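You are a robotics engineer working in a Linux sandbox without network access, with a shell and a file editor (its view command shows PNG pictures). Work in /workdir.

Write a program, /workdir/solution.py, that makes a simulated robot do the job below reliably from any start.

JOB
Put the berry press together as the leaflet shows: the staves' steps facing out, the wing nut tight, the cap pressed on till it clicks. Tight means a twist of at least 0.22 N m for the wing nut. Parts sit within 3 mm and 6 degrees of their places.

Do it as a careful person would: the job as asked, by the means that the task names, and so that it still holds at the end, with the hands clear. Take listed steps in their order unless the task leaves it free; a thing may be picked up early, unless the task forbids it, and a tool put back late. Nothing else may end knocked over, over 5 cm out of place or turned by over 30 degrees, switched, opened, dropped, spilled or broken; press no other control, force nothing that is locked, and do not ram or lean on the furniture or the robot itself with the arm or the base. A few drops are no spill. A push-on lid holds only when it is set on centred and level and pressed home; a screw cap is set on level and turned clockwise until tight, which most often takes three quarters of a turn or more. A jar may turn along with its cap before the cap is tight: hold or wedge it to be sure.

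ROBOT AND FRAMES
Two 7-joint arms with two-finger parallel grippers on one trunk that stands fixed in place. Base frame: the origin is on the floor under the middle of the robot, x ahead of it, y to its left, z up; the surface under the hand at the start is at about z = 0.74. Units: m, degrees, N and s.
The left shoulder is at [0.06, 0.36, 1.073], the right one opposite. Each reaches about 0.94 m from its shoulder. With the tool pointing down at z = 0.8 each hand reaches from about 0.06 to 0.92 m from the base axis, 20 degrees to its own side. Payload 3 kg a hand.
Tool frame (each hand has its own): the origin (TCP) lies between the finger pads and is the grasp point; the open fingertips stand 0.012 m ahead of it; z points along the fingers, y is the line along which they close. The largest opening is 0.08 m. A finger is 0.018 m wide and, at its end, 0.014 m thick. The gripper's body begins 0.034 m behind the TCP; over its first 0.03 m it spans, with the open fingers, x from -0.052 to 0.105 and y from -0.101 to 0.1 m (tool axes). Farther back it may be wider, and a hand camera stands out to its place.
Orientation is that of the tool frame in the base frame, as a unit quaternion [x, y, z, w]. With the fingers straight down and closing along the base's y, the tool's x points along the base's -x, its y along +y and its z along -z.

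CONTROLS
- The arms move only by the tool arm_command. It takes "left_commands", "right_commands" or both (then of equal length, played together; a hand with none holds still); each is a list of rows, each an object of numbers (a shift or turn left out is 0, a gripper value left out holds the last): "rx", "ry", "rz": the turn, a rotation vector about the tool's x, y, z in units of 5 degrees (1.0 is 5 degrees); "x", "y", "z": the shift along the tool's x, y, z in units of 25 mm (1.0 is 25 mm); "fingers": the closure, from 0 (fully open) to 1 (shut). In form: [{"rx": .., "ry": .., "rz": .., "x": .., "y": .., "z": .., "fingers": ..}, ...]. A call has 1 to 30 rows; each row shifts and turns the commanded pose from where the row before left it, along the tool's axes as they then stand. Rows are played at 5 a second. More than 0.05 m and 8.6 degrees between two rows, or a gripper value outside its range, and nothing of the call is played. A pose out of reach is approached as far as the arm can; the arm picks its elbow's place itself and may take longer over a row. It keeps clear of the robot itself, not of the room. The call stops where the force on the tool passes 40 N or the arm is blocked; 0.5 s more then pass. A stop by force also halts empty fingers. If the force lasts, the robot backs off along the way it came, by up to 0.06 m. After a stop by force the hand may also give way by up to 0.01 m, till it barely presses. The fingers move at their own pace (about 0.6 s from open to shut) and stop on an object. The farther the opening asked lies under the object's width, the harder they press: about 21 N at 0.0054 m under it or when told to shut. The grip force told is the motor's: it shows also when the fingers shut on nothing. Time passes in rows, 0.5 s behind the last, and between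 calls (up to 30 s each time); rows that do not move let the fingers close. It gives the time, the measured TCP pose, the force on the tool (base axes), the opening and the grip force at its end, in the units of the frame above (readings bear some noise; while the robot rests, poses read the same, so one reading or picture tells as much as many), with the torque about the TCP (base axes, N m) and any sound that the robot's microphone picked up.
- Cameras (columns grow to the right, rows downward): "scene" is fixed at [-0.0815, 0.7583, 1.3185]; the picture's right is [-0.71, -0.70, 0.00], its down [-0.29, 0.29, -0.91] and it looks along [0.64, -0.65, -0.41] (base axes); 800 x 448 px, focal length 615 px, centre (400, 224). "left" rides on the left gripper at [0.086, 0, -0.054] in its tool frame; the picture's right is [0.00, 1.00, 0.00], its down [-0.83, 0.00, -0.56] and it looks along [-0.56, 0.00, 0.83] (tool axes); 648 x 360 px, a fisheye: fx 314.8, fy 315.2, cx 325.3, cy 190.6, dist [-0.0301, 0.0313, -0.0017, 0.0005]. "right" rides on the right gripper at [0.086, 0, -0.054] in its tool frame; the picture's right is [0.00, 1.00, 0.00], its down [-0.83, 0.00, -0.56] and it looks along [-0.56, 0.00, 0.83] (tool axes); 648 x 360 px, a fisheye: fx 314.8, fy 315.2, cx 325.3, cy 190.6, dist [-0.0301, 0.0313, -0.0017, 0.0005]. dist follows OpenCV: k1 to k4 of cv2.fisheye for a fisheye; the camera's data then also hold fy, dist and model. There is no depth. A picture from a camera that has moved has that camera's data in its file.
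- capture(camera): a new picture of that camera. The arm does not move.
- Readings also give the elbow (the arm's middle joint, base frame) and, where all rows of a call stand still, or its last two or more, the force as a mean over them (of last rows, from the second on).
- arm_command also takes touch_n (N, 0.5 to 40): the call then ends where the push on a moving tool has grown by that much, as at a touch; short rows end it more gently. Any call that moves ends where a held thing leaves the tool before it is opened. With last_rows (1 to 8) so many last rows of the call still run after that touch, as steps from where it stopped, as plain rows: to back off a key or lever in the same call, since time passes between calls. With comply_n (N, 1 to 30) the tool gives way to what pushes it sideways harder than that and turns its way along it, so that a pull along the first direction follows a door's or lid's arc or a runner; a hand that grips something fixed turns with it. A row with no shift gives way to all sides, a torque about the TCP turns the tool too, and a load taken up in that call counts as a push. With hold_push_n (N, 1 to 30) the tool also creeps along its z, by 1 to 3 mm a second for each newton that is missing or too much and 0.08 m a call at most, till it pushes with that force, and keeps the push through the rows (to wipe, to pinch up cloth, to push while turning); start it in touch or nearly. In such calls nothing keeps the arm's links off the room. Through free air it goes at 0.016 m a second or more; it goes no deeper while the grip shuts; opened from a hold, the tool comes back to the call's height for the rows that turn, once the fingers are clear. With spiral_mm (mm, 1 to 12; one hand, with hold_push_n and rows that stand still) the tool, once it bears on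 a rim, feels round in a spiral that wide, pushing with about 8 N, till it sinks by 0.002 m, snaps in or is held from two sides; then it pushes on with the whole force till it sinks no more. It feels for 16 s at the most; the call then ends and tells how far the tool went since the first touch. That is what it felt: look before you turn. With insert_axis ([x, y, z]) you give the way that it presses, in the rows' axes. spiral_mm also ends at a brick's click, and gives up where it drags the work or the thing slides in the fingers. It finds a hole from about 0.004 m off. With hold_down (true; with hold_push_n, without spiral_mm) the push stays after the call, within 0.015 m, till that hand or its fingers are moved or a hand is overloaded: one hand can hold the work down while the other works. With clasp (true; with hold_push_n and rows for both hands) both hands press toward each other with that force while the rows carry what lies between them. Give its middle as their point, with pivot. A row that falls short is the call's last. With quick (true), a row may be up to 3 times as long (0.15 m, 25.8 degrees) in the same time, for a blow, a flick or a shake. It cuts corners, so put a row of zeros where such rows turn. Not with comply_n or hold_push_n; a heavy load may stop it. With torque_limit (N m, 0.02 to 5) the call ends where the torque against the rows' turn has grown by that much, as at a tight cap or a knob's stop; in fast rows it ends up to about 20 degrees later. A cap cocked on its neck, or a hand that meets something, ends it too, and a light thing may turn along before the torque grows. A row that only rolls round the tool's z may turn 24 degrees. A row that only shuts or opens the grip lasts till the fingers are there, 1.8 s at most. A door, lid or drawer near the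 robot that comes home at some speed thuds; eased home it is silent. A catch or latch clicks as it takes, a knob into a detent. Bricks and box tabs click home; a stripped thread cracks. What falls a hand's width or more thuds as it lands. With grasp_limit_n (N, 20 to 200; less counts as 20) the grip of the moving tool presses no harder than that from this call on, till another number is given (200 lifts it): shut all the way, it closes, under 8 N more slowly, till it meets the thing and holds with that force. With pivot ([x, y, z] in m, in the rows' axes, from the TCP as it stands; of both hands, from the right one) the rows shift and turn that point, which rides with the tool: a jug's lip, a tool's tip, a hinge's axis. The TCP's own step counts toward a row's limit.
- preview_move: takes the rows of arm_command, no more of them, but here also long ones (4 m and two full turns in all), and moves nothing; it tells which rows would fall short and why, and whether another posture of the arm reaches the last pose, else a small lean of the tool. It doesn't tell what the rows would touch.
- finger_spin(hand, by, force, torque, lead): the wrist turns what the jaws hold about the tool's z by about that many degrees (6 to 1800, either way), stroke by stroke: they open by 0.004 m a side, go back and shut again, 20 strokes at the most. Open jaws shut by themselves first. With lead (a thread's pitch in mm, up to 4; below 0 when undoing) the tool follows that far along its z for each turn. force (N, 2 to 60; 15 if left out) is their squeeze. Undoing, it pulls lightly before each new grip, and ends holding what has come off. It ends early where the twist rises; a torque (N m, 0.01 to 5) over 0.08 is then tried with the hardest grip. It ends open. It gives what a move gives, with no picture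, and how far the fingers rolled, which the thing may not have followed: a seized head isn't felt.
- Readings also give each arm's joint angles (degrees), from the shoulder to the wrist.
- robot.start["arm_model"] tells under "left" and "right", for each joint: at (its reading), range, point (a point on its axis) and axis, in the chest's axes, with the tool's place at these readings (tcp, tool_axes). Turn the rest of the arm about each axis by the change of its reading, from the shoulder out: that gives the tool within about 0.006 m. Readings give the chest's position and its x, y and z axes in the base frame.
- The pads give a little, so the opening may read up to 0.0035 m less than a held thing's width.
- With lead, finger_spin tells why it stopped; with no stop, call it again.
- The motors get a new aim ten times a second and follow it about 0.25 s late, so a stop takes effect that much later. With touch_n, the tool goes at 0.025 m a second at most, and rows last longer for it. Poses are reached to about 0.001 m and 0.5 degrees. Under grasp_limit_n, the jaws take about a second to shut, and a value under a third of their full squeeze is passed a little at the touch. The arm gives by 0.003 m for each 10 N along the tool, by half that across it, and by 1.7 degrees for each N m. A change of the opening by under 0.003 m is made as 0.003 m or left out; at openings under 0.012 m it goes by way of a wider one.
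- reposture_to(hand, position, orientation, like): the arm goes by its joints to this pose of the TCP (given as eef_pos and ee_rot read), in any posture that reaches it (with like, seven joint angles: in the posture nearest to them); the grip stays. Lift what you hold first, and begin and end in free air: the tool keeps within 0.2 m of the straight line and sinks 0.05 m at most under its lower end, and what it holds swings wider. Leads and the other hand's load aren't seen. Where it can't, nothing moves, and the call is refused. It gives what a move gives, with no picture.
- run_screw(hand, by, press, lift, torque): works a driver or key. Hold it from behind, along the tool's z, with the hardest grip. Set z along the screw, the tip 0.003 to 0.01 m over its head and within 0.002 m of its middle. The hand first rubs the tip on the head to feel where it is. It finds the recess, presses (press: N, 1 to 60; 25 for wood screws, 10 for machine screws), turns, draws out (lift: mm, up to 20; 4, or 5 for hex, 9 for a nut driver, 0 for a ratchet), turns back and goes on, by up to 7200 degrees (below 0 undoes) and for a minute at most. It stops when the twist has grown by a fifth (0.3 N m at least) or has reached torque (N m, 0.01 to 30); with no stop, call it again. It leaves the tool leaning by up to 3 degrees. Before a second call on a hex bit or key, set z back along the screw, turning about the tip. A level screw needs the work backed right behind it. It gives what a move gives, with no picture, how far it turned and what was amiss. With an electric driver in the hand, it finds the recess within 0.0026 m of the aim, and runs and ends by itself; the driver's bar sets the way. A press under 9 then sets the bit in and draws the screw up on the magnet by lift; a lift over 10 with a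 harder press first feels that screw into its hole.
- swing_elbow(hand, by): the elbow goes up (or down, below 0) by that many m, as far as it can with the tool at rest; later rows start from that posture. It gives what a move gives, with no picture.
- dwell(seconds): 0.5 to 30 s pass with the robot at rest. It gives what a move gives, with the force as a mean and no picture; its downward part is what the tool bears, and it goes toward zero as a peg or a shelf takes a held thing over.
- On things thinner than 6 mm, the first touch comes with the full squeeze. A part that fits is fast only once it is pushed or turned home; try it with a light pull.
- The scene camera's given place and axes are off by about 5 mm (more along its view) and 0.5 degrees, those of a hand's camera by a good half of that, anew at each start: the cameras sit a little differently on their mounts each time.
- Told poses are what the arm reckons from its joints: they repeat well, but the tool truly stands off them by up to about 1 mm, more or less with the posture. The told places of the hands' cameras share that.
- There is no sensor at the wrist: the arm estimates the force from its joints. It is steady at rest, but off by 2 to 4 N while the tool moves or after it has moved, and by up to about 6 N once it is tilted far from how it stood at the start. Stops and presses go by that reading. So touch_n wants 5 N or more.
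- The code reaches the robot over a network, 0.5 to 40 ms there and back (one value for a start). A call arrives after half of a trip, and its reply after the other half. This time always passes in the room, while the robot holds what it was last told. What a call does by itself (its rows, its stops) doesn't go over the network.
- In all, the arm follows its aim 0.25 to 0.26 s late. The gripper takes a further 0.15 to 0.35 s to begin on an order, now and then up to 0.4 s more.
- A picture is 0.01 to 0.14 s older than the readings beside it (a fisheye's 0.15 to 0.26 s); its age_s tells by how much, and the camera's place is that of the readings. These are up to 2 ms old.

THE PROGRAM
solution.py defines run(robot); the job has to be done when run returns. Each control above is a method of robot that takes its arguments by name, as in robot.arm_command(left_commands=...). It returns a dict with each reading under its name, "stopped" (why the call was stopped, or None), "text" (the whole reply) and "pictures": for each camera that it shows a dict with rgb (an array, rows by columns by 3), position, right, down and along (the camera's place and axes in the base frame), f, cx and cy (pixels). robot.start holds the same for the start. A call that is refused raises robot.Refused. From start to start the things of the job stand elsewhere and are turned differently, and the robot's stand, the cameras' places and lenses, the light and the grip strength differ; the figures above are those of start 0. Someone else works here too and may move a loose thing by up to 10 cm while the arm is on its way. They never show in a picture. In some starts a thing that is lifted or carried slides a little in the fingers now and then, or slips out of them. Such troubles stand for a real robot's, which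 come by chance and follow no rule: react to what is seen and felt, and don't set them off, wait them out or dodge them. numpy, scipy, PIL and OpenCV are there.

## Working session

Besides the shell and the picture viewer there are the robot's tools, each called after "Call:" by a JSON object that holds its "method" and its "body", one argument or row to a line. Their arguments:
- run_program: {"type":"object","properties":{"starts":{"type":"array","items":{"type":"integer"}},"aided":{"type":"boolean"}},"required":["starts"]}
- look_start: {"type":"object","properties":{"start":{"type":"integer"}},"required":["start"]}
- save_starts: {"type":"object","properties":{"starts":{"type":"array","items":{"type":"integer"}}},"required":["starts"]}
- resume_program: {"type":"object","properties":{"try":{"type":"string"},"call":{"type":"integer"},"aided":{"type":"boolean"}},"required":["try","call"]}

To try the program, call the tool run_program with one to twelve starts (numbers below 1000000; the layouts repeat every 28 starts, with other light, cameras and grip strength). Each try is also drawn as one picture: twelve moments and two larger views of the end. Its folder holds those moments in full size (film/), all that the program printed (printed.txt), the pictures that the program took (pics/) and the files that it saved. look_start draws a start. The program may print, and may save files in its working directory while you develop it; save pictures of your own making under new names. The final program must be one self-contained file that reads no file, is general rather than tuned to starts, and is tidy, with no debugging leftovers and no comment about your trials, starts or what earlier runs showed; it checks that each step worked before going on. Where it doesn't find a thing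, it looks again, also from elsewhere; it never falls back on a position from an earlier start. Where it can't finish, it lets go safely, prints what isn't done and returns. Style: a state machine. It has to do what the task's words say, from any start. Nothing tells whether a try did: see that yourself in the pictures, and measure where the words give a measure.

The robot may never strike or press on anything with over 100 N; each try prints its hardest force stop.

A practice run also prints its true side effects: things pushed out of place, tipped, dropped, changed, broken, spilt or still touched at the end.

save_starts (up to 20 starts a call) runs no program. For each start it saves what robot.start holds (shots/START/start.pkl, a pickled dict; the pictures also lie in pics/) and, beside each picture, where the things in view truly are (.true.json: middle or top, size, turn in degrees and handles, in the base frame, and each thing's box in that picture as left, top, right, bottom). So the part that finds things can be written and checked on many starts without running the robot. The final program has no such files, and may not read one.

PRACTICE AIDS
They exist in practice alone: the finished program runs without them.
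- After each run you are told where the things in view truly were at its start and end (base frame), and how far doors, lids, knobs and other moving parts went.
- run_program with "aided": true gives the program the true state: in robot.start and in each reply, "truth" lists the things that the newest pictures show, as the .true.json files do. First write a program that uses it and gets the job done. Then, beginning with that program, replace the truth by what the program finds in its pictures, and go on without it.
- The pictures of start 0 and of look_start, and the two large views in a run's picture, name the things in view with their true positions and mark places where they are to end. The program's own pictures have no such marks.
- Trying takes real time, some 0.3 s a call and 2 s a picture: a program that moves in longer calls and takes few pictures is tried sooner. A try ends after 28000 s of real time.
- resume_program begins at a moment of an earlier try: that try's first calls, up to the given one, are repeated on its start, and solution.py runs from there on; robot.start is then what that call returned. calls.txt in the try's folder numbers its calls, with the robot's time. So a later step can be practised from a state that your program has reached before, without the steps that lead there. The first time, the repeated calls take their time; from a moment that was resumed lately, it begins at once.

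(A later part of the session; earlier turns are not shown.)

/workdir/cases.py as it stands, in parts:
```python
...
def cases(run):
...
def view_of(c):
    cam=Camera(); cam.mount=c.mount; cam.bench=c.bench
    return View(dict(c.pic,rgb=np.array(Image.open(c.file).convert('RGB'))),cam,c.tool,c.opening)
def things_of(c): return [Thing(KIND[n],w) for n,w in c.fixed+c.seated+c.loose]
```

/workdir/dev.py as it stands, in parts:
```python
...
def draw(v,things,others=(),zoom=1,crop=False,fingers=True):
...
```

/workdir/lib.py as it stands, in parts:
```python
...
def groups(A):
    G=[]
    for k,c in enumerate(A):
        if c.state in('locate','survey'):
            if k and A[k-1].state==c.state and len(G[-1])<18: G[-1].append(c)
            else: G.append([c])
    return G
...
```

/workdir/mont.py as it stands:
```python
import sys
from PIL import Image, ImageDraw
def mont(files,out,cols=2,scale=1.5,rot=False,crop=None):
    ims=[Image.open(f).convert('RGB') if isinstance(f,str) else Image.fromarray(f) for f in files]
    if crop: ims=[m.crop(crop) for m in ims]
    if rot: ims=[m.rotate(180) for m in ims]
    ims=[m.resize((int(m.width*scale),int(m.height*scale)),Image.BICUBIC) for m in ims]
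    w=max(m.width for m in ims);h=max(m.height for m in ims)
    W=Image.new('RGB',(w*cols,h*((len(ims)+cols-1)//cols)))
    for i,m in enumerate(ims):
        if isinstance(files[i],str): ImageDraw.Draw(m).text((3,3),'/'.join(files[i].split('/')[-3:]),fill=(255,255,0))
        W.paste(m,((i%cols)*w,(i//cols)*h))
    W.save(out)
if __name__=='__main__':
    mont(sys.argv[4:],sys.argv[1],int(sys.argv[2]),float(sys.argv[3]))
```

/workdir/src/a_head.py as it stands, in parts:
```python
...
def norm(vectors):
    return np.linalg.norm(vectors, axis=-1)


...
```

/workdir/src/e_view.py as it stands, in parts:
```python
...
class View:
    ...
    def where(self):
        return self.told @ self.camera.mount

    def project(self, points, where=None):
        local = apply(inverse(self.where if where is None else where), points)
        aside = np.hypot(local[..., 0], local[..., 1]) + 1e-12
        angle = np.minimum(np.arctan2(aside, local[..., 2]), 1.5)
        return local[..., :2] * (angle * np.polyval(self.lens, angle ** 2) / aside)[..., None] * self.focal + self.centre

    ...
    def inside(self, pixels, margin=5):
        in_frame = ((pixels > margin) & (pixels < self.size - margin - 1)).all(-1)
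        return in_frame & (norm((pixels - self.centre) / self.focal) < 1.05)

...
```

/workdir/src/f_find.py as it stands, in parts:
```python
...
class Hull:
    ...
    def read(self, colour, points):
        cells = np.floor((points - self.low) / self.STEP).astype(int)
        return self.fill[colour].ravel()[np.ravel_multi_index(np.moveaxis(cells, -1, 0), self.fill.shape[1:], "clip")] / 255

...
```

```bash
cd /workdir && cut -c1-230 runs/024_start32/log.txt | head -150
```

```text
  locate #40 t64.6 [680.1   0.1 740. ] -0.1 a0.69 leaf[203.5  -0.7   0. ]
  take_stock #40 t64.6 rack:0.67 sock:0.60 pres:0.81 top :0.65 stav:0.66 stav:0.65 stav:0.71 stav:0.77 stav:0.67 stav:0.72 stav:0.62 stav:0.82 spac:0.78 spac:0.76 wing:0.73 wash:0.83 cap:0.69
choose #40 t64.6 socket ring [ 588.4 -239.7  752. ] right w18 l40 z21 c8.3 cpu1.8
  approach #45 t97.4 e[-0.8 -0.3  0. ] dy-1 tilt0/0 true[ 589. -239.  752.] h115
  pick #47 t104.6 op18.0
    #49 lin in_hand a0.79 seen[ 0.1 -1.4  0.6] 0 true slide[ 0.8 -0.3 -0.9] tilt0/0 err[-0.7 -1.1  1.6] dy-0
    #51 ins in_hand a0.82 seen[-0.3 -1.4  0.2] 0 true slide[ 0.3 -0.2 -0.8] tilt0/1 err[-0.6 -1.1  1. ] dy-0
    #53 let in_hand a0.80 seen[-0.4 -1.1  0. ] 0 true slide[ 0.9 -0.9 -1.2] tilt0/0 err[-1.3 -0.2  1.3] dy-0
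    #56 seated socket ring True a0.81 sh0.42 d[-1.2  0.4  1.5] 0.3 e[0.1 0.1 0. ] dy-0 tilt0/0 true[680.   0. 787.]
choose #56 t123.5 stave [832.4 -18.3 787.5] right w34 l24 z92 c3.2 cpu1.1
  approach #59 t129.2 e[-1.8 -0.4  0.5] dy-0 tilt0/0 true[832. -18. 787.] h75
  pick #61 t135.6 op33.5
    #63 lin in_hand a0.91 seen[ 0.6 -0.2 -0.4] 1 true slide[1.7 0.3 0. ] tilt1/0 err[-1.2 -0.5 -0.4] dy-0
    #65 ins in_hand a0.88 seen[ 0.4 -0.2 -0.6] 1 true slide[2.3 0.4 0.2] tilt1/1 err[-1.9 -0.6 -0.8] dy0
    #67 let in_hand a0.92 seen[ 0.2 -0.6 -0.9] 1 true slide[ 1.6 -0.   0.6] tilt1/0 err[-1.3 -0.6 -1.5] dy0
    #70 seated stave True a0.80 sh0.94 d[-0.6 -0.3  0.6] 1.1 e[-0.1  0.4 -0.5] dy-0 tilt0/0 true[641.  39. 827.]
choose #70 t151.6 stave [908.3 354.6 787.5] left w34 l24 z98 c5.0 cpu1.0
  approach #77 t169.8 e[1.  1.4 0.5] dy0 tilt0/0 true[907. 353. 787.] h71
  pick #79 t175.7 op33.3
    #81 lin in_hand a0.77 seen[0.9 0.  0.9] 1 true slide[1.8 0.5 0.1] tilt2/0 err[-0.9 -0.4  0.8] dy0
    #83 ins in_hand a0.68 seen[ 0.2 -0.1  0.6] 0 true slide[ 2.5  1.1 -0.5] tilt1/1 err[-2.2 -1.2  1.1] dy1
    #85 let in_hand a0.84 seen[0.2 0.2 0.5] 1 true slide[ 0.9  1.4 -0.1] tilt1/1 err[-0.7 -1.2  0.6] dy-0
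    #88 seated stave True a0.58 sh0.10 d[ 0.  -0.1  0.9] 0.6 e[ 1.3  0.9 -0.5] dy1 tilt0/0 true[718. -40. 827.]
choose #88 t190.5 stave [792.1  58.6 787.5] left w34 l0 z92 c1.6 cpu1.2
  approach #91 t200.4 e[-0.8  0.1  0.5] dy1 tilt0/0 true[792.  58. 787.] h75
  pick #93 t206.6 op33.4
carry #94 t206.6 FAILED Refused row 6 steps farther than a row can; nothing moved
  recover #94 t206.6 
    #96 lin in_hand a0.79 seen[-0.  -1.4  0.9] 0 true slide[ 0.5 -0.2  0. ] tilt1/0 err[-0.6 -1.2  0.9] dy-0
    #98 ins in_hand a0.91 seen[-0.  -1.3  1.2] 0 true slide[1.3 0.3 0.6] tilt0/1 err[-1.3 -1.6  0.6] dy0
  survey #140 t283.9 
    #140 seated stave True a0.63 sh1.00 d[0.5 0.7 0.4] 0.7 e[-0.1 -0.6 -0.5] dy1 tilt0/0 true[641.  40. 827.]
    #140 seated stave True a0.63 sh1.00 d[-1.3 -0.7  1.5] 1.0 e[ 1.3  0.9 -0.5] dy1 tilt0/0 true[718. -40. 827.]
  take_stock #140 t283.9 rack:0.67 pres:0.81 top :0.72 stav:0.63 stav:0.80 stav:0.68 stav:0.70 stav:0.73 stav:0.62 spac:0.82 spac:0.75 wing:0.74 wash:0.83 cap:0.74
choose #140 t283.9 stave [685.3 115.7 787.5] left w34 l12 z92 c2.1 cpu1.4
  approach #145 t306.1 e[1.6 1.2 0.5] dy-1 tilt0/0 true[685. 115. 787.] h85
  pick #147 t312.7 op33.5
    #150 lin in_hand a0.84 seen[0.1 0.8 0.1] 1 true slide[ 1.4  1.2 -0.3] tilt1/0 err[-1.2 -0.4  0.4] dy0
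    #152 ins in_hand a0.90 seen[0.3 0.8 0.1] 2 true slide[ 1.4  1.8 -0.3] tilt1/0 err[-1.1 -1.   0.4] dy1
    #154 let in_hand a0.54 seen[-0.1  0.2  0.3] 2 true slide[ 1.1  0.9 -0.3] tilt1/0 err[-1.2 -0.7  0.6] dy0
    #157 seated stave True a0.91 sh0.84 d[-1.1  0.4  0.4] 1.2 e[ 0.8 -1.1 -0.5] dy1 tilt0/0 true[640. -38. 827.]
choose #157 t332.5 stave [413.6 270.3 787.5] left w34 l0 z92 c2.3 cpu1.5
  approach #159 t337.6 e[-0.9 -0.2  0.5] dy-0 tilt0/0 true[414. 268. 787.] h76
  pick #161 t343.4 op33.4
    #164 lin in_hand a0.81 seen[ 0.6 -1.9  0.8] 1 true slide[ 1.9 -1.  -0.4] tilt1/0 err[-1.4 -0.9  1.2] dy-0
    #166 ins in_hand a0.70 seen[ 0.4 -1.4  0.1] 0 true slide[ 2.  -1.1 -0.7] tilt0/1 err[-1.6 -0.4  0.8] dy-0
    #168 let in_hand a0.00 seen[-0.2 -1.   0. ] 0 true slide[ 2.4 -1.  -0.2] tilt1/1 err[-2.6  0.   0.3] dy1
    #171 seated stave True a0.90 sh0.32 d[-0.3  0.4  0.8] 1.3 e[ 0.4  0.3 -0.5] dy1 tilt0/0 true[719.  39. 827.]
choose #171 t367.9 stave [746.3 103.8 787.5] left w34 l0 z98 c3.4 cpu1.8
  approach #173 t372.1 e[0.9 1.2 0.5] dy-1 tilt0/0 true[746. 103. 787.] h75
  pick #175 t378.2 op33.2
    #178 lin in_hand a0.67 seen[0.3 0.4 0.6] 1 true slide[0.8 1.3 0.1] tilt0/0 err[-0.5 -0.9  0.5] dy0
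    #180 ins in_hand a0.68 seen[0.2 0.2 0.5] 0 true slide[1.  0.8 0.2] tilt1/0 err[-0.8 -0.6  0.3] dy-0
    #182 let in_hand a0.67 seen[0.5 0.4 0.8] 0 true slide[-0.3  1.4 -0.1] tilt1/0 err[ 0.9 -1.   0.9] dy0
    #185 seated stave True a0.76 sh0.84 d[ 0.8  0.7 -0.4] 1.8 e[ 0.2 -0.4 -0.5] dy1 tilt0/0 true[680.  56. 827.]
choose #185 t398.8 stave [834.4 247.9 787.5] left w34 l0 z98 c3.4 cpu1.3
  approach #192 t416.3 e[0.1 0.1 0.5] dy-0 tilt0/0 true[834. 247. 787.] h76
  pick #194 t422.4 op33.2
    #196 lin in_hand a0.84 seen[ 0.2 -0.4  1.4] 0 true slide[0.5 0.8 0.6] tilt0/0 err[-0.4 -1.1  0.8] dy-0
    #198 ins in_hand a0.74 seen[ 0.5 -0.1  1.1] 1 true slide[ 0.9  0.1 -0. ] tilt0/0 err[-0.5 -0.3  1.1] dy-1
    #200 let in_hand a0.47 seen[-0.2  0.1  0.1] 8 true slide[-0.2  0.8  0.6] tilt1/0 err[-0.1 -0.8 -0.5] dy-9
    #203 seated stave True a0.93 sh0.40 d[-0.1 -0.1 -0.2] 0.9 e[ 1.1 -0.4 -0.5] dy1 tilt0/0 true[679. -55. 827.]
choose #203 t441.1 stave [414.2 128.  787.5] right w34 l0 z98 c3.4 cpu2.7
  approach #208 t454.9 e[-0.8  0.2  0.5] dy1 tilt0/0 true[415. 127. 787.] h77
  pick #210 t461.1 op33.1
    #212 lin in_hand a0.85 seen[0.1 0.5 0.4] 1 true slide[-0.8  0.2 -0.6] tilt1/0 err[0.8 0.3 1. ] dy0
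    #214 ins in_hand a0.85 seen[0.3 0.4 0.1] 0 true slide[-0.9  0.9 -0.8] tilt1/0 err[ 1.2 -0.5  0.9] dy0
    #216 let in_hand a0.00 seen[ 0.4  1.1 -0. ] 0 true slide[-0.6  0.2 -1. ] tilt0/1 err[1.  0.9 1. ] dy1
    #219 seated stave True a0.90 sh0.39 d[-0.8 -0.2 -0.6] 0.5 e[ 0.6  0.1 -0.5] dy1 tilt0/0 true[735.   0. 827.]
choose #219 t479.3 stave [479.5 502.7 787.5] left w34 l0 z98 c3.5 cpu1.3
  approach #224 t489.8 e[ 1.5  1.  -0.5] dy-0 tilt0/0 true[479. 500. 788.] h75
  pick #226 t495.9 op33.3
    #228 lin in_hand a0.96 seen[-0.6  0.9  2.3] 1 true slide[-1.   0.1  0.9] tilt1/0 err[0.4 0.8 1.3] dy0
    #230 ins in_hand a0.65 seen[-0.1  0.5  2. ] 1 true slide[-0.3  0.4 -0.1] tilt1/0 err[0.1 0.2 2.1] dy-0
    #232 let in_hand a0.37 seen[-0.1  0.7 -8. ] 0 true slide[-0.1  0.4  0.2] tilt1/0 err[-0.   0.4 -8.2] dy-1 ERR
    #235 seated stave True a0.90 sh0.45 d[-0.3  0.3  0.1] 1.1 e[ 0.6  0.2 -0.5] dy1 tilt0/0 true[624.   0. 827.]
choose #235 t514.1 top hoop [ 905.1 -382.6  749. ] right w14 l0 z14 c3.1 cpu0.5
  approach #240 t527.5 e[0.5 0.6 0. ] dy-0 tilt0/0 true[ 905. -383.  749.] h114
  pick #242 t534.7 op13.8
    #244 lin in_hand a0.60 seen[-0.1  0.4  0.6] 1 true slide[ 0.8 -0.2 -0.2] tilt0/0 err[-0.8  0.6  0.8] dy-1
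    #246 ins in_hand a0.64 seen[-0.1  0.3  0.7] 1 true slide[ 0.1  0.4 -0.3] tilt0/0 err[-0.2 -0.1  1. ] dy-1
    #248 let in_hand a0.66 seen[-0.   0.4  0.4] 1 true slide[0.6 0.4 0.3] tilt0/0 err[-0.6 -0.   0.1] dy-0
    #251 seated top hoop True a0.81 sh0.35 d[-1.3 -0.3  0.6] 0.3 e[0.1 1.1 0. ] dy-0 tilt0/0 true[680.  -1. 861.]
choose #251 t552.4 pressing plate [586.8 225.1 766. ] left w32 l0 z54 c2.1 cpu5.4
  approach #256 t567.6 e[1.  0.6 0. ] dy0 tilt0/0 true[586. 224. 766.] h75
  pick #258 t573.9 op31.2
    #260 lin in_hand a0.78 seen[ 0.6 -0.5  0.3] 0 true slide[ 0.3  0.6 -0.1] tilt0/0 err[ 0.2 -1.1  0.4] dy0
    #262 ins in_hand a0.76 seen[ 0.7  0.1 -0.1] 0 true slide[ 0.6  1.2 -0.4] tilt0/0 err[ 0.2 -1.1  0.3] dy0
    #265 let in_hand a0.82 seen[-0.4 -0.3 -0.1] 1 true slide[-0.1  0.2 -0.7] tilt1/0 err[-0.3 -0.5  0.6] dy0
    #268 seated pressing plate True a0.84 sh0.64 d[ 1.3 -0.4  0.3] 0.8 e[-0.9  1.1  0. ] dy0 tilt0/0 true[681.  -1. 809.]
choose #268 t594.1 spacer [828.6 167.5 752. ] left w48 l0 z25 c3.1 cpu4.5
  approach #271 t605.2 e[0.5 1.1 0. ] dy0 tilt0/0 true[828. 167. 752.] h108
  pick #273 t613.3 op46.0
    #275 lin in_hand a0.67 seen[-0.3 -0.2  0.5] 1 true slide[-0.4  0.3  0.5] tilt0/0 err[ 0.2 -0.5 -0. ] dy0
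    #277 ins in_hand a0.70 seen[-0.2 -0.3  0.3] 1 true slide[-0.4  0.5  0.5] tilt1/1 err[ 0.2 -0.8 -0.2] dy0
    #279 let in_hand a0.56 seen[-0.2 -0.2  0.2] 1 true slide[ 0.2  0.7 -0. ] tilt1/1 err[-0.4 -0.9  0.2] dy0
    #282 seated spacer True a0.72 sh0.77 d[ 0.8 -1.  -1. ] 3.1 e[0.1 0.1 0. ] dy0 tilt0/0 true[680.   0. 847.]
choose #282 t630.9 spacer [619.1 388.1 752. ] left w48 l0 z25 c0.9 cpu5.1
  approach #284 t639.5 e[1.1 0.7 0. ] dy0 tilt0/0 true[618. 387. 752.] h107
  pick #286 t646.9 op47.2
    #288 lin in_hand a0.69 seen[-0.3 -0.3  0.8] 1 true slide[-0.8  0.1 -0.1] tilt0/0 err[ 0.4 -0.4  0.9] dy0
    #290 ins in_hand a0.69 seen[-0.3 -0.1  1. ] 1 true slide[-0.3  0.2 -0.1] tilt1/1 err[-0.  -0.4  1.1] dy0
    #292 let in_hand a0.58 seen[-0.1 -0.4  0.6] 0 true slide[-0.6  0.7  0.5] tilt1/1 err[ 0.5 -1.2  0.1] dy0
    #295 seated spacer True a0.65 sh0.77 d[0.5 1.  0.1] 0.4 e[0.1 0.1 0. ] dy0 tilt0/0 true[680.   0. 871.]
choose #295 t661.9 washer [558.9 -85.7 744. ] right w38 l0 z14 c1.4 cpu4.3
  approach #301 t677.4 e[-1.  -0.4  0. ] dy0 tilt0/0 true[560. -85. 744.] h113
  pick #303 t685.2 op36.7
    #305 lin in_hand a0.83 seen[ 0.1 -0.8  0.4] 0 true slide[-0.2 -0.4 -0.9] tilt1/0 err[ 0.4 -0.4  1.3] dy0
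    #307 ins in_hand a0.83 seen[ 0.2 -0.8  0.4] 0 true slide[-0.6 -0.  -0.6] tilt0/0 err[ 0.8 -0.8  1. ] dy0
    #309 let in_hand a0.75 seen[-0.1 -1.   0.2] 1 true slide[-0.5  0.1 -1. ] tilt0/1 err[ 0.5 -1.1  1.2] dy0
    #312 seated washer True a0.71 sh0.77 d[-0.7  0.2  0. ] 1.6 e[0.1 0.1 0. ] dy0 tilt0/0 true[680.   0. 887.]
choose #312 t700.7 wing nut [ 446.6 -307.8  750. ] right w32 l0 z16 c1.2 cpu1.3
  approach #315 t706.7 e[-1.5  0.7  0. ] dy0 tilt0/0 true[ 448. -308.  750.] h116
  pick #317 t713.9 op31.8
    #319 lin in_hand a0.70 seen[-0.1 -0.6  0.1] 1 true slide[1.6 0.2 0.2] tilt0/0 err[-1.7 -0.8 -0.1] dy-0
    #321 ins in_hand a0.68 seen[-0.1 -0.8 -0. ] 1 true slide[ 0.9  0.1 -0. ] tilt0/0 err[-0.9 -0.9 -0. ] dy-0
    #323 let in_hand a0.64 seen[-0.1 -0.7  0.2] 1 true slide[ 0.9 -0.3  0.7] tilt2/1 err[-1.  -0.4 -0.5] dy-2
    #326 seated wing nut True a0.73 sh0.69 d[-1.1  0.6 -0.7] 2.9 e[ 0.1  0.1 -0. ] dy-3 tilt0/0 true[680.   0. 912.]
  straddle_nut #330 t736.3 e[ 0.1  0.1 -0.6] dy-1 tilt0/0 true[680.   0. 912.] stalledFalse turn_nut
  turn_nut #335 t748.6 e[ 0.1  0.1 -0.1] dy0 tilt0/0 true[680.   0. 911.] stalledFalse turn_nut
  turn_nut #340 t762.7 e[0.1 0.1 0.2] dy1 tilt0/0 true[680.   0. 910.] stalledFalse turn_nut
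  turn_nut #345 t776.4 e[0.1 0.1 0. ] dy0 tilt0/0 true[680.   0. 909.] stalledFalse turn_nut
  turn_nut #350 t791.9 e[0.1 0.1 0.1] dy1 tilt0/0 true[680.   0. 908.] stalledFalse turn_nut
  turn_nut #355 t808.0 e[0.1 0.1 0. ] dy-1 tilt0/0 true[680.   0. 907.] stalledFalse turn_nut
  turn_nut #360 t822.5 e[ 0.1  0.1 -0. ] dy0 tilt0/0 true[680.   0. 906.] stalledFalse turn_nut
  turn_nut #365 t836.5 e[ 0.1  0.1 -0.5] dy1 tilt0/0 true[680.   0. 906.] stalledFalse turn_nut
  turn_nut #370 t850.6 e[ 0.1  0.1 -0.6] dy0 tilt0/0 true[680.   0. 905.] stalledFalse turn_nut
  turn_nut #376 t871.3 e[ 0.1  0.1 -0.5] dy-0 tilt0/0 true[680.   0. 904.] stalledFalse turn_nut
  turn_nut #382 t895.7 e[ 0.1  0.1 -0.6] dy-0 tilt0/0 true[680.   0. 903.] stalledFalse turn_nut
  turn_nut #388 t919.4 e[ 0.1  0.1 -0.5] dy-0 tilt0/0 true[680.   0. 902.] stalledFalse turn_nut
turn_nut #389 t924.9 FAILED Mishap the arm fell short of its aim
  recover #389 t924.9 
  survey #429 t991.7 
    #429 seated wing nut True a0.57 sh0.80 d[-0.6  0.1  0.8] 1.4 e[ 0.1  0.1 -0.5] dy-0 tilt0/0 true[680.   0. 902.]
  take_stock #429 t991.7 rack:0.60 cap:0.74
  straddle_nut #432 t1004.4 e[0.1 0.1 0.5] dy-0 tilt0/0 true[680.   0. 902.] stalledFalse turn_nut
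  turn_nut #438 t1019.7 e[0.1 0.1 0.8] dy-0 tilt0/0 true[680.   0. 901.] stalledFalse turn_nut
    # 441  the torque grew by the amount asked; the com  [679.6  -0.2 904.3] F [0.0, -1.1, 0.7] T [-0.34, 0.27, -0.29] op 0.068
  turn_nut #443 t1030.7 e[0.1 0.1 1.1] dy-1 tilt0/0 true[680.   0. 901.] stalledTrue turn_nut
    # 446  the torque grew by the amount asked; the com  [680.5  -0.3 905.3] F [0.8, -0.3, -0.4] T [-0.63, 0.15, -0.39] op 0.068
  turn_nut #448 t1037.3 e[0.1 0.1 1.1] dy-2 tilt0/0 true[680.   0. 901.] stalledTrue choose
choose #448 t1037.3 cap [ 701.4 -444.5  749. ] right w22 l0 z14 c0.9 cpu2.4
  approach #453 t1049.8 e[-0.5 -0.1  0. ] dy0 tilt0/0 true[ 702. -444.  749.] h115
  pick #455 t1057.0 op21.5
    #457 lin in_hand a0.69 seen[-0.1 -1.3  1.2] 0 true slide[-0.5  0.2 -0. ] tilt0/0 err[ 0.4 -1.5  1.2] dy0
    #459 ins in_hand a0.64 seen[-0.1 -0.9  1.3] 0 true slide[-0.7  0.4 -0.2] tilt0/1 err[ 0.5 -1.3  1.5] dy0
    #461 let in_hand a0.72 seen[-0.1 -0.7  1.3] 0 true slide[-0.7 -0.4 -0.1] tilt0/0 err[ 0.6 -0.3  1.4] dy0
    #464 seated cap True a0.69 sh1.00 d[-0.8 -0.1  0.7] 0.4 e[0.1 0.1 0. ] dy0 tilt0/0 true[680.   0. 924.]
    # 469  the force on the tool changed by as much as  snap [680.2   0.2 944.2] F [0.6, -0.9, 0.7] T [-0.13, 0.2, -0.03] op 0.0
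  press_cap #470 t1080.2 
```

```bash
cd /workdir && grep -n -B6 -A8 "FAILED Slip" runs/024_start38/log.txt | cut -c1-250; tail -5 runs/024_start38/log.txt | cut -c1-250; echo; grep -n -B6 -A22 "FAILED Slip" runs/024_start50/log.txt | cut -c1-250; tail -1 runs/024_start50/log.txt
```

```text
43-    #134 let in_hand a0.84 seen[-0.1 -0.6 -0.2] 0 true slide[-0.4  0.3 -0.1] tilt1/0 err[ 0.2 -0.9 -0.1] dy-0
44-    #137 seated stave True a0.93 sh0.45 d[0.7 0.5 0.1] 1.0 e[-0.4  0.7 -0.5] dy0 tilt0/0 true[719.  11. 827.]
45-choose #137 t298.9 stave [806.  284.9 787.5] left w34 l0 z98 c3.4 cpu1.9
46-  approach #139 t304.1 e[-0.2  0.9  0.5] dy-0 tilt0/0 true[807. 283. 787.] h75
47-  pick #141 t310.1 op33.0
48-    # 142  the held thing left the tool; the commanded   [805.  283.6 958.2] F [-0.7, 0.0, -1.5] T [-0.02, 0.06, 0.05] op 0.0
49:carry #142 t311.9 FAILED Slip the part slipped out of the fingers
50-  recover #142 t311.9 
51-  survey #180 t372.0 
52-    #180 seated stave True a0.64 sh1.00 d[-0.3 -0.4 -0. ] 0.5 e[-0.6  0.3 -0.5] dy0 tilt0/0 true[680.  -5. 827.]
53-    #180 seated stave True a0.72 sh1.00 d[-0.3  0.3 -0.9] 0.2 e[-0.2 -0.  -0.5] dy0 tilt0/0 true[735.  51. 827.]
54-    #180 seated stave True a0.65 sh1.00 d[-0.7  0.2 -0.6] 0.8 e[-0.1 -0.  -0.5] dy0 tilt0/0 true[640.  90. 827.]
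55-    #180 seated stave True a0.66 sh1.00 d[-0.7  0.1 -0. ] 0.5 e[ 0.1  0.3 -0.5] dy0 tilt0/0 true[679. 106. 827.]
56-    #180 seated stave True a0.63 sh1.00 d[-0.2 -0.1 -0.6] 0.2 e[-0.4  0.7 -0.5] dy0 tilt0/0 true[719.  11. 827.]
57-  take_stock #180 t372.0 rack:0.61 pres:0.81 top :0.71 stav:0.69 stav:0.79 stav:0.79([809.  392.5 745.5] tilt90) spac:0.78 spac:0.70 wing:0.74 wash:0.77 cap:0.67
    #450 seated stave True a0.67 sh1.00 d[-0.2  0.1 -0.5] 0.7 e[-0.6  1.2 -0.5] dy0 tilt0/0 true[719.  89. 827.]
  take_stock #450 t930.2 rack:0.71 pres:0.86 top :0.74 stav:0.82([809.4 393.  745.5] tilt90) spac:0.81 spac:0.70 wing:0.81 wash:0.86 cap:0.65
choose #450 t930.2 FAILED Mishap no stave can be taken
  finish #451 t947.9 
real 852 cpu 163 clock 947.9

8-    #52 let in_hand a0.78 seen[ 0.5  0.1 -0.5] 1 true slide[ 0.2 -0.4 -1.3] tilt0/0 err[0.3 0.5 0.8] dy-0
9-    #55 seated socket ring True a0.81 sh0.40 d[ 0.5 -0.1  1.3] 0.5 e[-0.7 -0.4  0. ] dy0 tilt0/0 true[681.   0. 787.]
10-choose #55 t120.7 stave [820.4 121.6 787.5] left w34 l0 z92 c2.1 cpu2.2
11-  approach #61 t137.0 e[-0.6 -1.5  0.5] dy-1 tilt0/0 true[820. 122. 787.] h76
12-  pick #63 t142.9 op33.1
13-    # 64  the held thing left the tool; the commanded   [819.  122.2 932.1] F [-0.6, -2.2, 0.1] T [0.28, -0.17, -0.08] op 0.0
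14:carry #64 t144.5 FAILED Slip the part slipped out of the fingers
15-  recover #64 t144.5 
16-  survey #102 t201.0 
17-    #102 seated socket ring True a0.59 sh0.83 d[ 0.6 -0.3  0.4] 0.3 e[-0.7 -0.4  0. ] dy0 tilt0/0 true[681.   0. 787.]
18-  take_stock #102 t201.0 rack:0.64 pres:0.79 top :0.70 stav:0.71 stav:0.67 stav:0.72 stav:0.72 stav:0.75 stav:0.70 stav:0.73 stav:0.46 spac:0.67 spac:0.73 wing:0.71 wash:0.77 cap:0.58
19-choose #102 t201.0 stave [868.3 117.9 787.5] left w8 l24 z98 c6.8 cpu0.8
20-  approach #107 t223.8 e[-1.7 -1.1  4.5] dy0 tilt0/49 true[869. 118. 783.] h74
21-pick #110 t230.2 FAILED Mishap the fingers didn't close on the stave
22-  recover #111 t231.1 
23-  survey #149 t290.4 
24-    #149 seated socket ring True a0.60 sh0.83 d[ 0.7 -0.3  0.2] 0.4 e[-0.7 -0.4  0. ] dy0 tilt0/0 true[681.   0. 787.]
25-  take_stock #149 t290.4 rack:0.63 pres:0.81 top :0.69 stav:0.70 stav:0.71 stav:0.73 stav:0.71 stav:0.75 stav:0.71 stav:0.72 stav:0.46 spac:0.67 spac:0.73 wing:0.68 wash:0.72 cap:0.56
26-choose #149 t290.4 stave [865.3 118.4 787.5] left w8 l24 z98 c6.8 cpu1.0
27-  approach #154 t312.9 e[-5.3 -0.7  4.5] dy-0 tilt0/49 true[869. 118. 783.] h77
28-pick #157 t319.7 FAILED Mishap the fingers didn't close on the stave
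29-  recover #158 t320.8 
30-  survey #197 t381.3 
31-    #197 seated socket ring True a0.60 sh0.84 d[ 0.5 -0.4  0.4] 0.5 e[-0.7 -0.4  0. ] dy0 tilt0/0 true[681.   0. 787.]
32-  take_stock #197 t381.3 rack:0.65 pres:0.76 top :0.70 stav:0.70 stav:0.71 stav:0.74 stav:0.73 stav:0.70 stav:0.69 stav:0.71 stav:0.47 spac:0.68 spac:0.73 wing:0.68 wash:0.72 cap:0.59
33-choose #197 t381.3 stave [871.9 117.7 787.5] left w8 l24 z98 c6.8 cpu0.8
34-  approach #202 t404.7 e[ 0.5 -1.1  4.5] dy-0 tilt0/49 true[869. 118. 783.] h75
35-pick #205 t411.4 FAILED Mishap the fingers didn't close on the stave
36-  recover #206 t412.3 
real 1963 cpu 416 clock 2356.3
```

View /workdir/runs/024_start38/film.png

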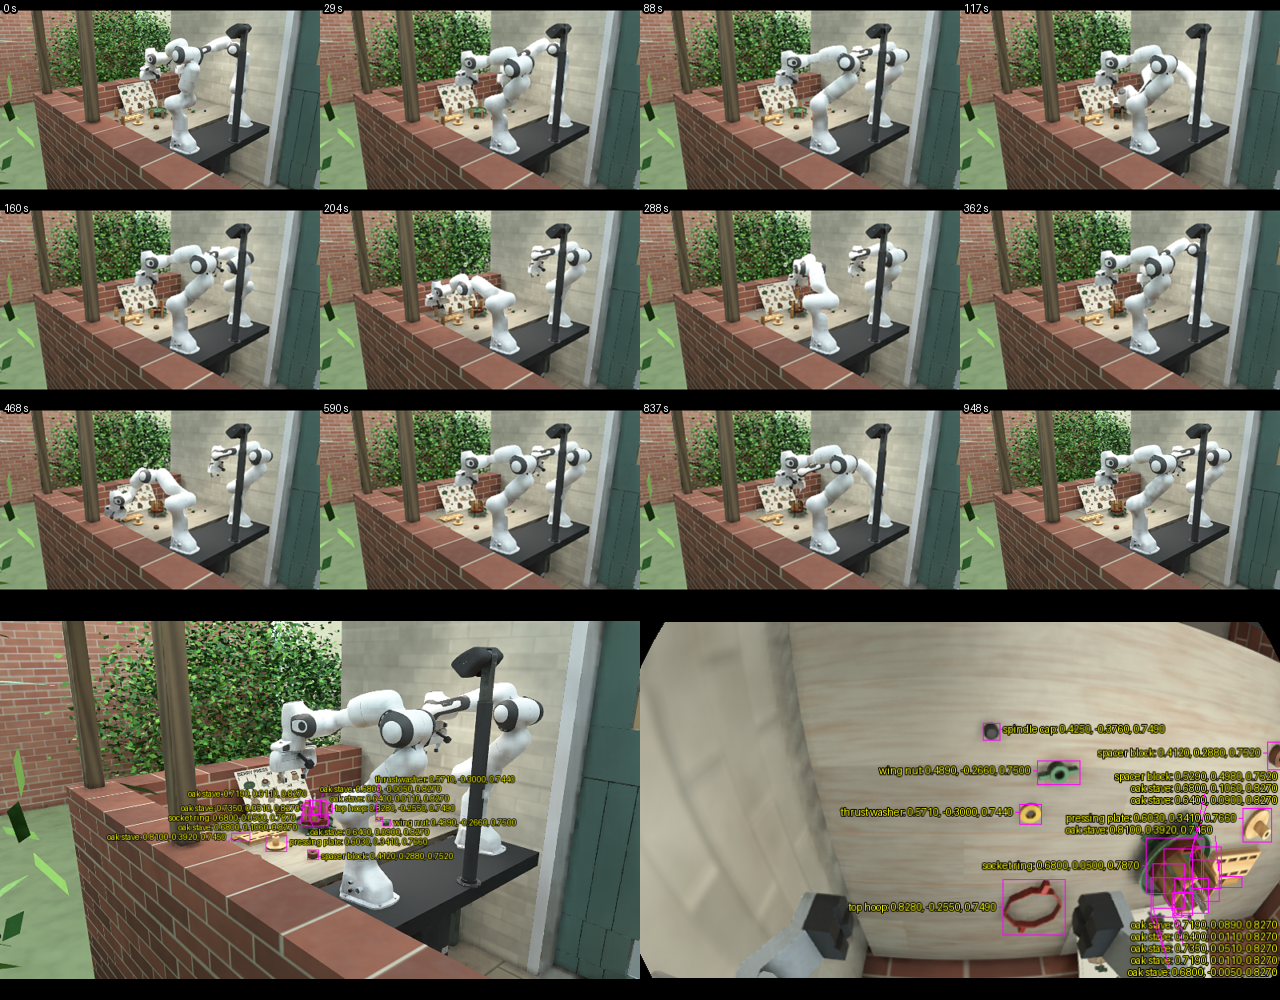

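```bash
cd /workdir && cat cases.py dev.py tl.py | head -120; ls runs/024_start50 | head -20; ls runs/024_start50/film
```

```text
import os; os.environ['OPENBLAS_NUM_THREADS']='1'
exec(open('/workdir/dev.py').read())
from PIL import Image
import types
def cases(run):
    out=[]; f=open(f'/workdir/runs/{run}/cases.pkl','rb')
    try:
        while True: out.append(types.SimpleNamespace(**pickle.load(f),run=run))
    except EOFError: pass
    files=sorted(glob.glob(f'/workdir/runs/{run}/pics/*_*.png'),key=lambda p:int(os.path.basename(p).split('_')[0])); files=[p for p in files if not os.path.basename(p).startswith('000')]
    for c,p in zip(out,files): c.file=p; assert c.side in p
    last={c.side:c.mount for c in out}
    for c in out:
        if c.state=='locate': c.mount=last[c.side]
    return out
def view_of(c):
    cam=Camera(); cam.mount=c.mount; cam.bench=c.bench
    return View(dict(c.pic,rgb=np.array(Image.open(c.file).convert('RGB'))),cam,c.tool,c.opening)
def things_of(c): return [Thing(KIND[n],w) for n,w in c.fixed+c.seated+c.loose]
import glob,pickle,time,sys
for _f in sorted(glob.glob('/workdir/src/*.py')): exec(compile(open(_f).read(),_f,'exec'))
np.set_printoptions(suppress=True,precision=2,linewidth=200)
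from mont import mont
def load(run,tag='',cams=None):
    cams=cams or {h:Camera() for h in('left','right')}; V=[]
    for f in sorted(glob.glob(f'/workdir/runs/{run}/cap_*{tag}.pkl')):
        d=pickle.load(open(f,'rb')); h=d['hand']; r=d['r']
        v=View(d['pic'],cams[h],pose(r[h+'_eef_pos'],Rotation.from_quat(r[h+'_ee_rot']).as_matrix()),r[h+'_opening']); v.d=d; v.hand=h; v.name=f; V.append(v)
    return V,cams
PAL=np.array([(128,128,128),(0,0,255),(255,0,0),(255,160,0),(160,0,200),(255,255,0),(0,200,0)],float)
def labels(v): return (np.tensordot(v.colours.astype(np.float32)/255,PAL,(0,0))).clip(0,255).astype(np.uint8)
def draw(v,things,others=(),zoom=1,crop=False,fingers=True):
    im=cv2.resize(v.image.clip(0,255).astype(np.uint8),None,fx=zoom,fy=zoom,interpolation=cv2.INTER_CUBIC); ps=[]
    for t in things:
        o=Outline(v,t,[x for x in [*things,*others] if x is not t]+(v.fingers if fingers else []))
        if not len(o.points): continue
        p=np.round((v.project(apply(t.where,o.points))+.5)*zoom-.5).astype(int); ps.append(p); im[p[:,1],p[:,0]]=(0,255,255)
        if zoom>1: im[p[:,1]+1,p[:,0]]=im[p[:,1],p[:,0]+1]=(0,255,255)
    if crop and ps:
        p=np.concatenate(ps); lo=np.maximum(p.min(0)-crop,0); hi=p.max(0)+crop; im=im[lo[1]:hi[1],lo[0]:hi[0]]
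    return im
NAME={RING:'socket ring',STAVE:'oak stave',HOOP:'top hoop',PLATE:'pressing plate',SPACER:'spacer block',WASHER:'thrust washer',NUT:'wing nut',CAP:'spindle cap'}
def terr(t,T):
    c=[x for x in T if x['name']==NAME[t.kind]]
    if not c: return None
    x=min(c,key=lambda x:norm(np.array(x['centre'])-t.middle)); e=(t.middle-x['centre'])*1000
    dy=wrap(yaw_of(t.where)-x['yaw'],360/t.kind.fold) if t.kind.fold<20 else 0
    return e,dy,tilt_of(t.where)-x['tilt']
KIND={k.name:k for k in(BASE,RACK,LEAFLET,WALLS,RING,STAVE,HOOP,PLATE,SPACER,WASHER,NUT,CAP)}
def world(s):
    V,cams=load(f'022_start{s}'); m,W=pickle.load(open(f'/workdir/world{s}.pkl','rb'))
    for h in cams: cams[h].mount=m[h]
    T=list({(x['name'],tuple(x['centre'])):x for v in V for x in v.d['truth']}.values())
    return V,[Thing(KIND[n],w) for n,w in W],T
def from_truth(T):
    out=[]; K={v:k for k,v in NAME.items()}
    for x in T:
        k=K[x['name']]; R=turn('z',x['yaw'])
        if x['tilt']>45: R=turn('z',x['yaw'])@(turn('y',90) if x['centre'][2]<.75 else turn('y',90)@turn('z',90))
        out.append(Thing(k,k.resting(R,*x['centre'][:2])))
    return out
import json,pickle,numpy as np
def truth(s):
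    T={}
    for c in ['scene','left','right']:
        for t in json.load(open(f'/workdir/shots/{s}/pics/000_{c}.true.json'))['things']:
            T[(t['name'],tuple(t['centre']))]=t
    return list(T.values())
def start(s): return pickle.load(open(f'/workdir/shots/{s}/start.pkl','rb'))
calls.txt
cases.pkl
film
film.png
log.txt
pics
printed.txt
rec.pkl
solution.py
world_039.pkl
world_055.pkl
world_102.pkl
world_1028.pkl
world_1076.pkl
world_1123.pkl
world_1171.pkl
world_1218.pkl
world_149.pkl
world_197.pkl
world_244.pkl
00_0s.png
01_56s.png
02_136s.png
03_229s.png
04_366s.png
05_579s.png
06_799s.png
07_1048s.png
08_1309s.png
09_1623s.png
10_2003s.png
11_2356s.png
```

```bash
cd /workdir && cat > v6.py <<'E'
exec(open('lib.py').read())
ims=[]
for run,ns in (('024_start50',(107,)),('024_start38',None)):
    C=cases(run)
    if ns: 
        c=[c for c in C if c.n in ns][0]; ims.append(draw(view_of(c),things_of(c)[:2]+things_of(c)[3:]))
        G=groups(C)[1]; p=np.array([.869,.118,.783])
    else: G=groups(C)[1]; p=np.array([.81,.392,.745])
    G=sorted([g for g in G if view_of(g).inside(view_of(g).project(p))],key=lambda g:norm(view_of(g).where[:3,3]-p))
    for g in G[:1 if ns else 2]: ims.append(view_of(g).image.clip(0,255).astype(np.uint8))
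Image.fromarray(np.vstack([np.hstack(ims[:2]),np.hstack(ims[2:4])])).save('pics/a.png')
E
python v6.py
```

```text
(no output)
```

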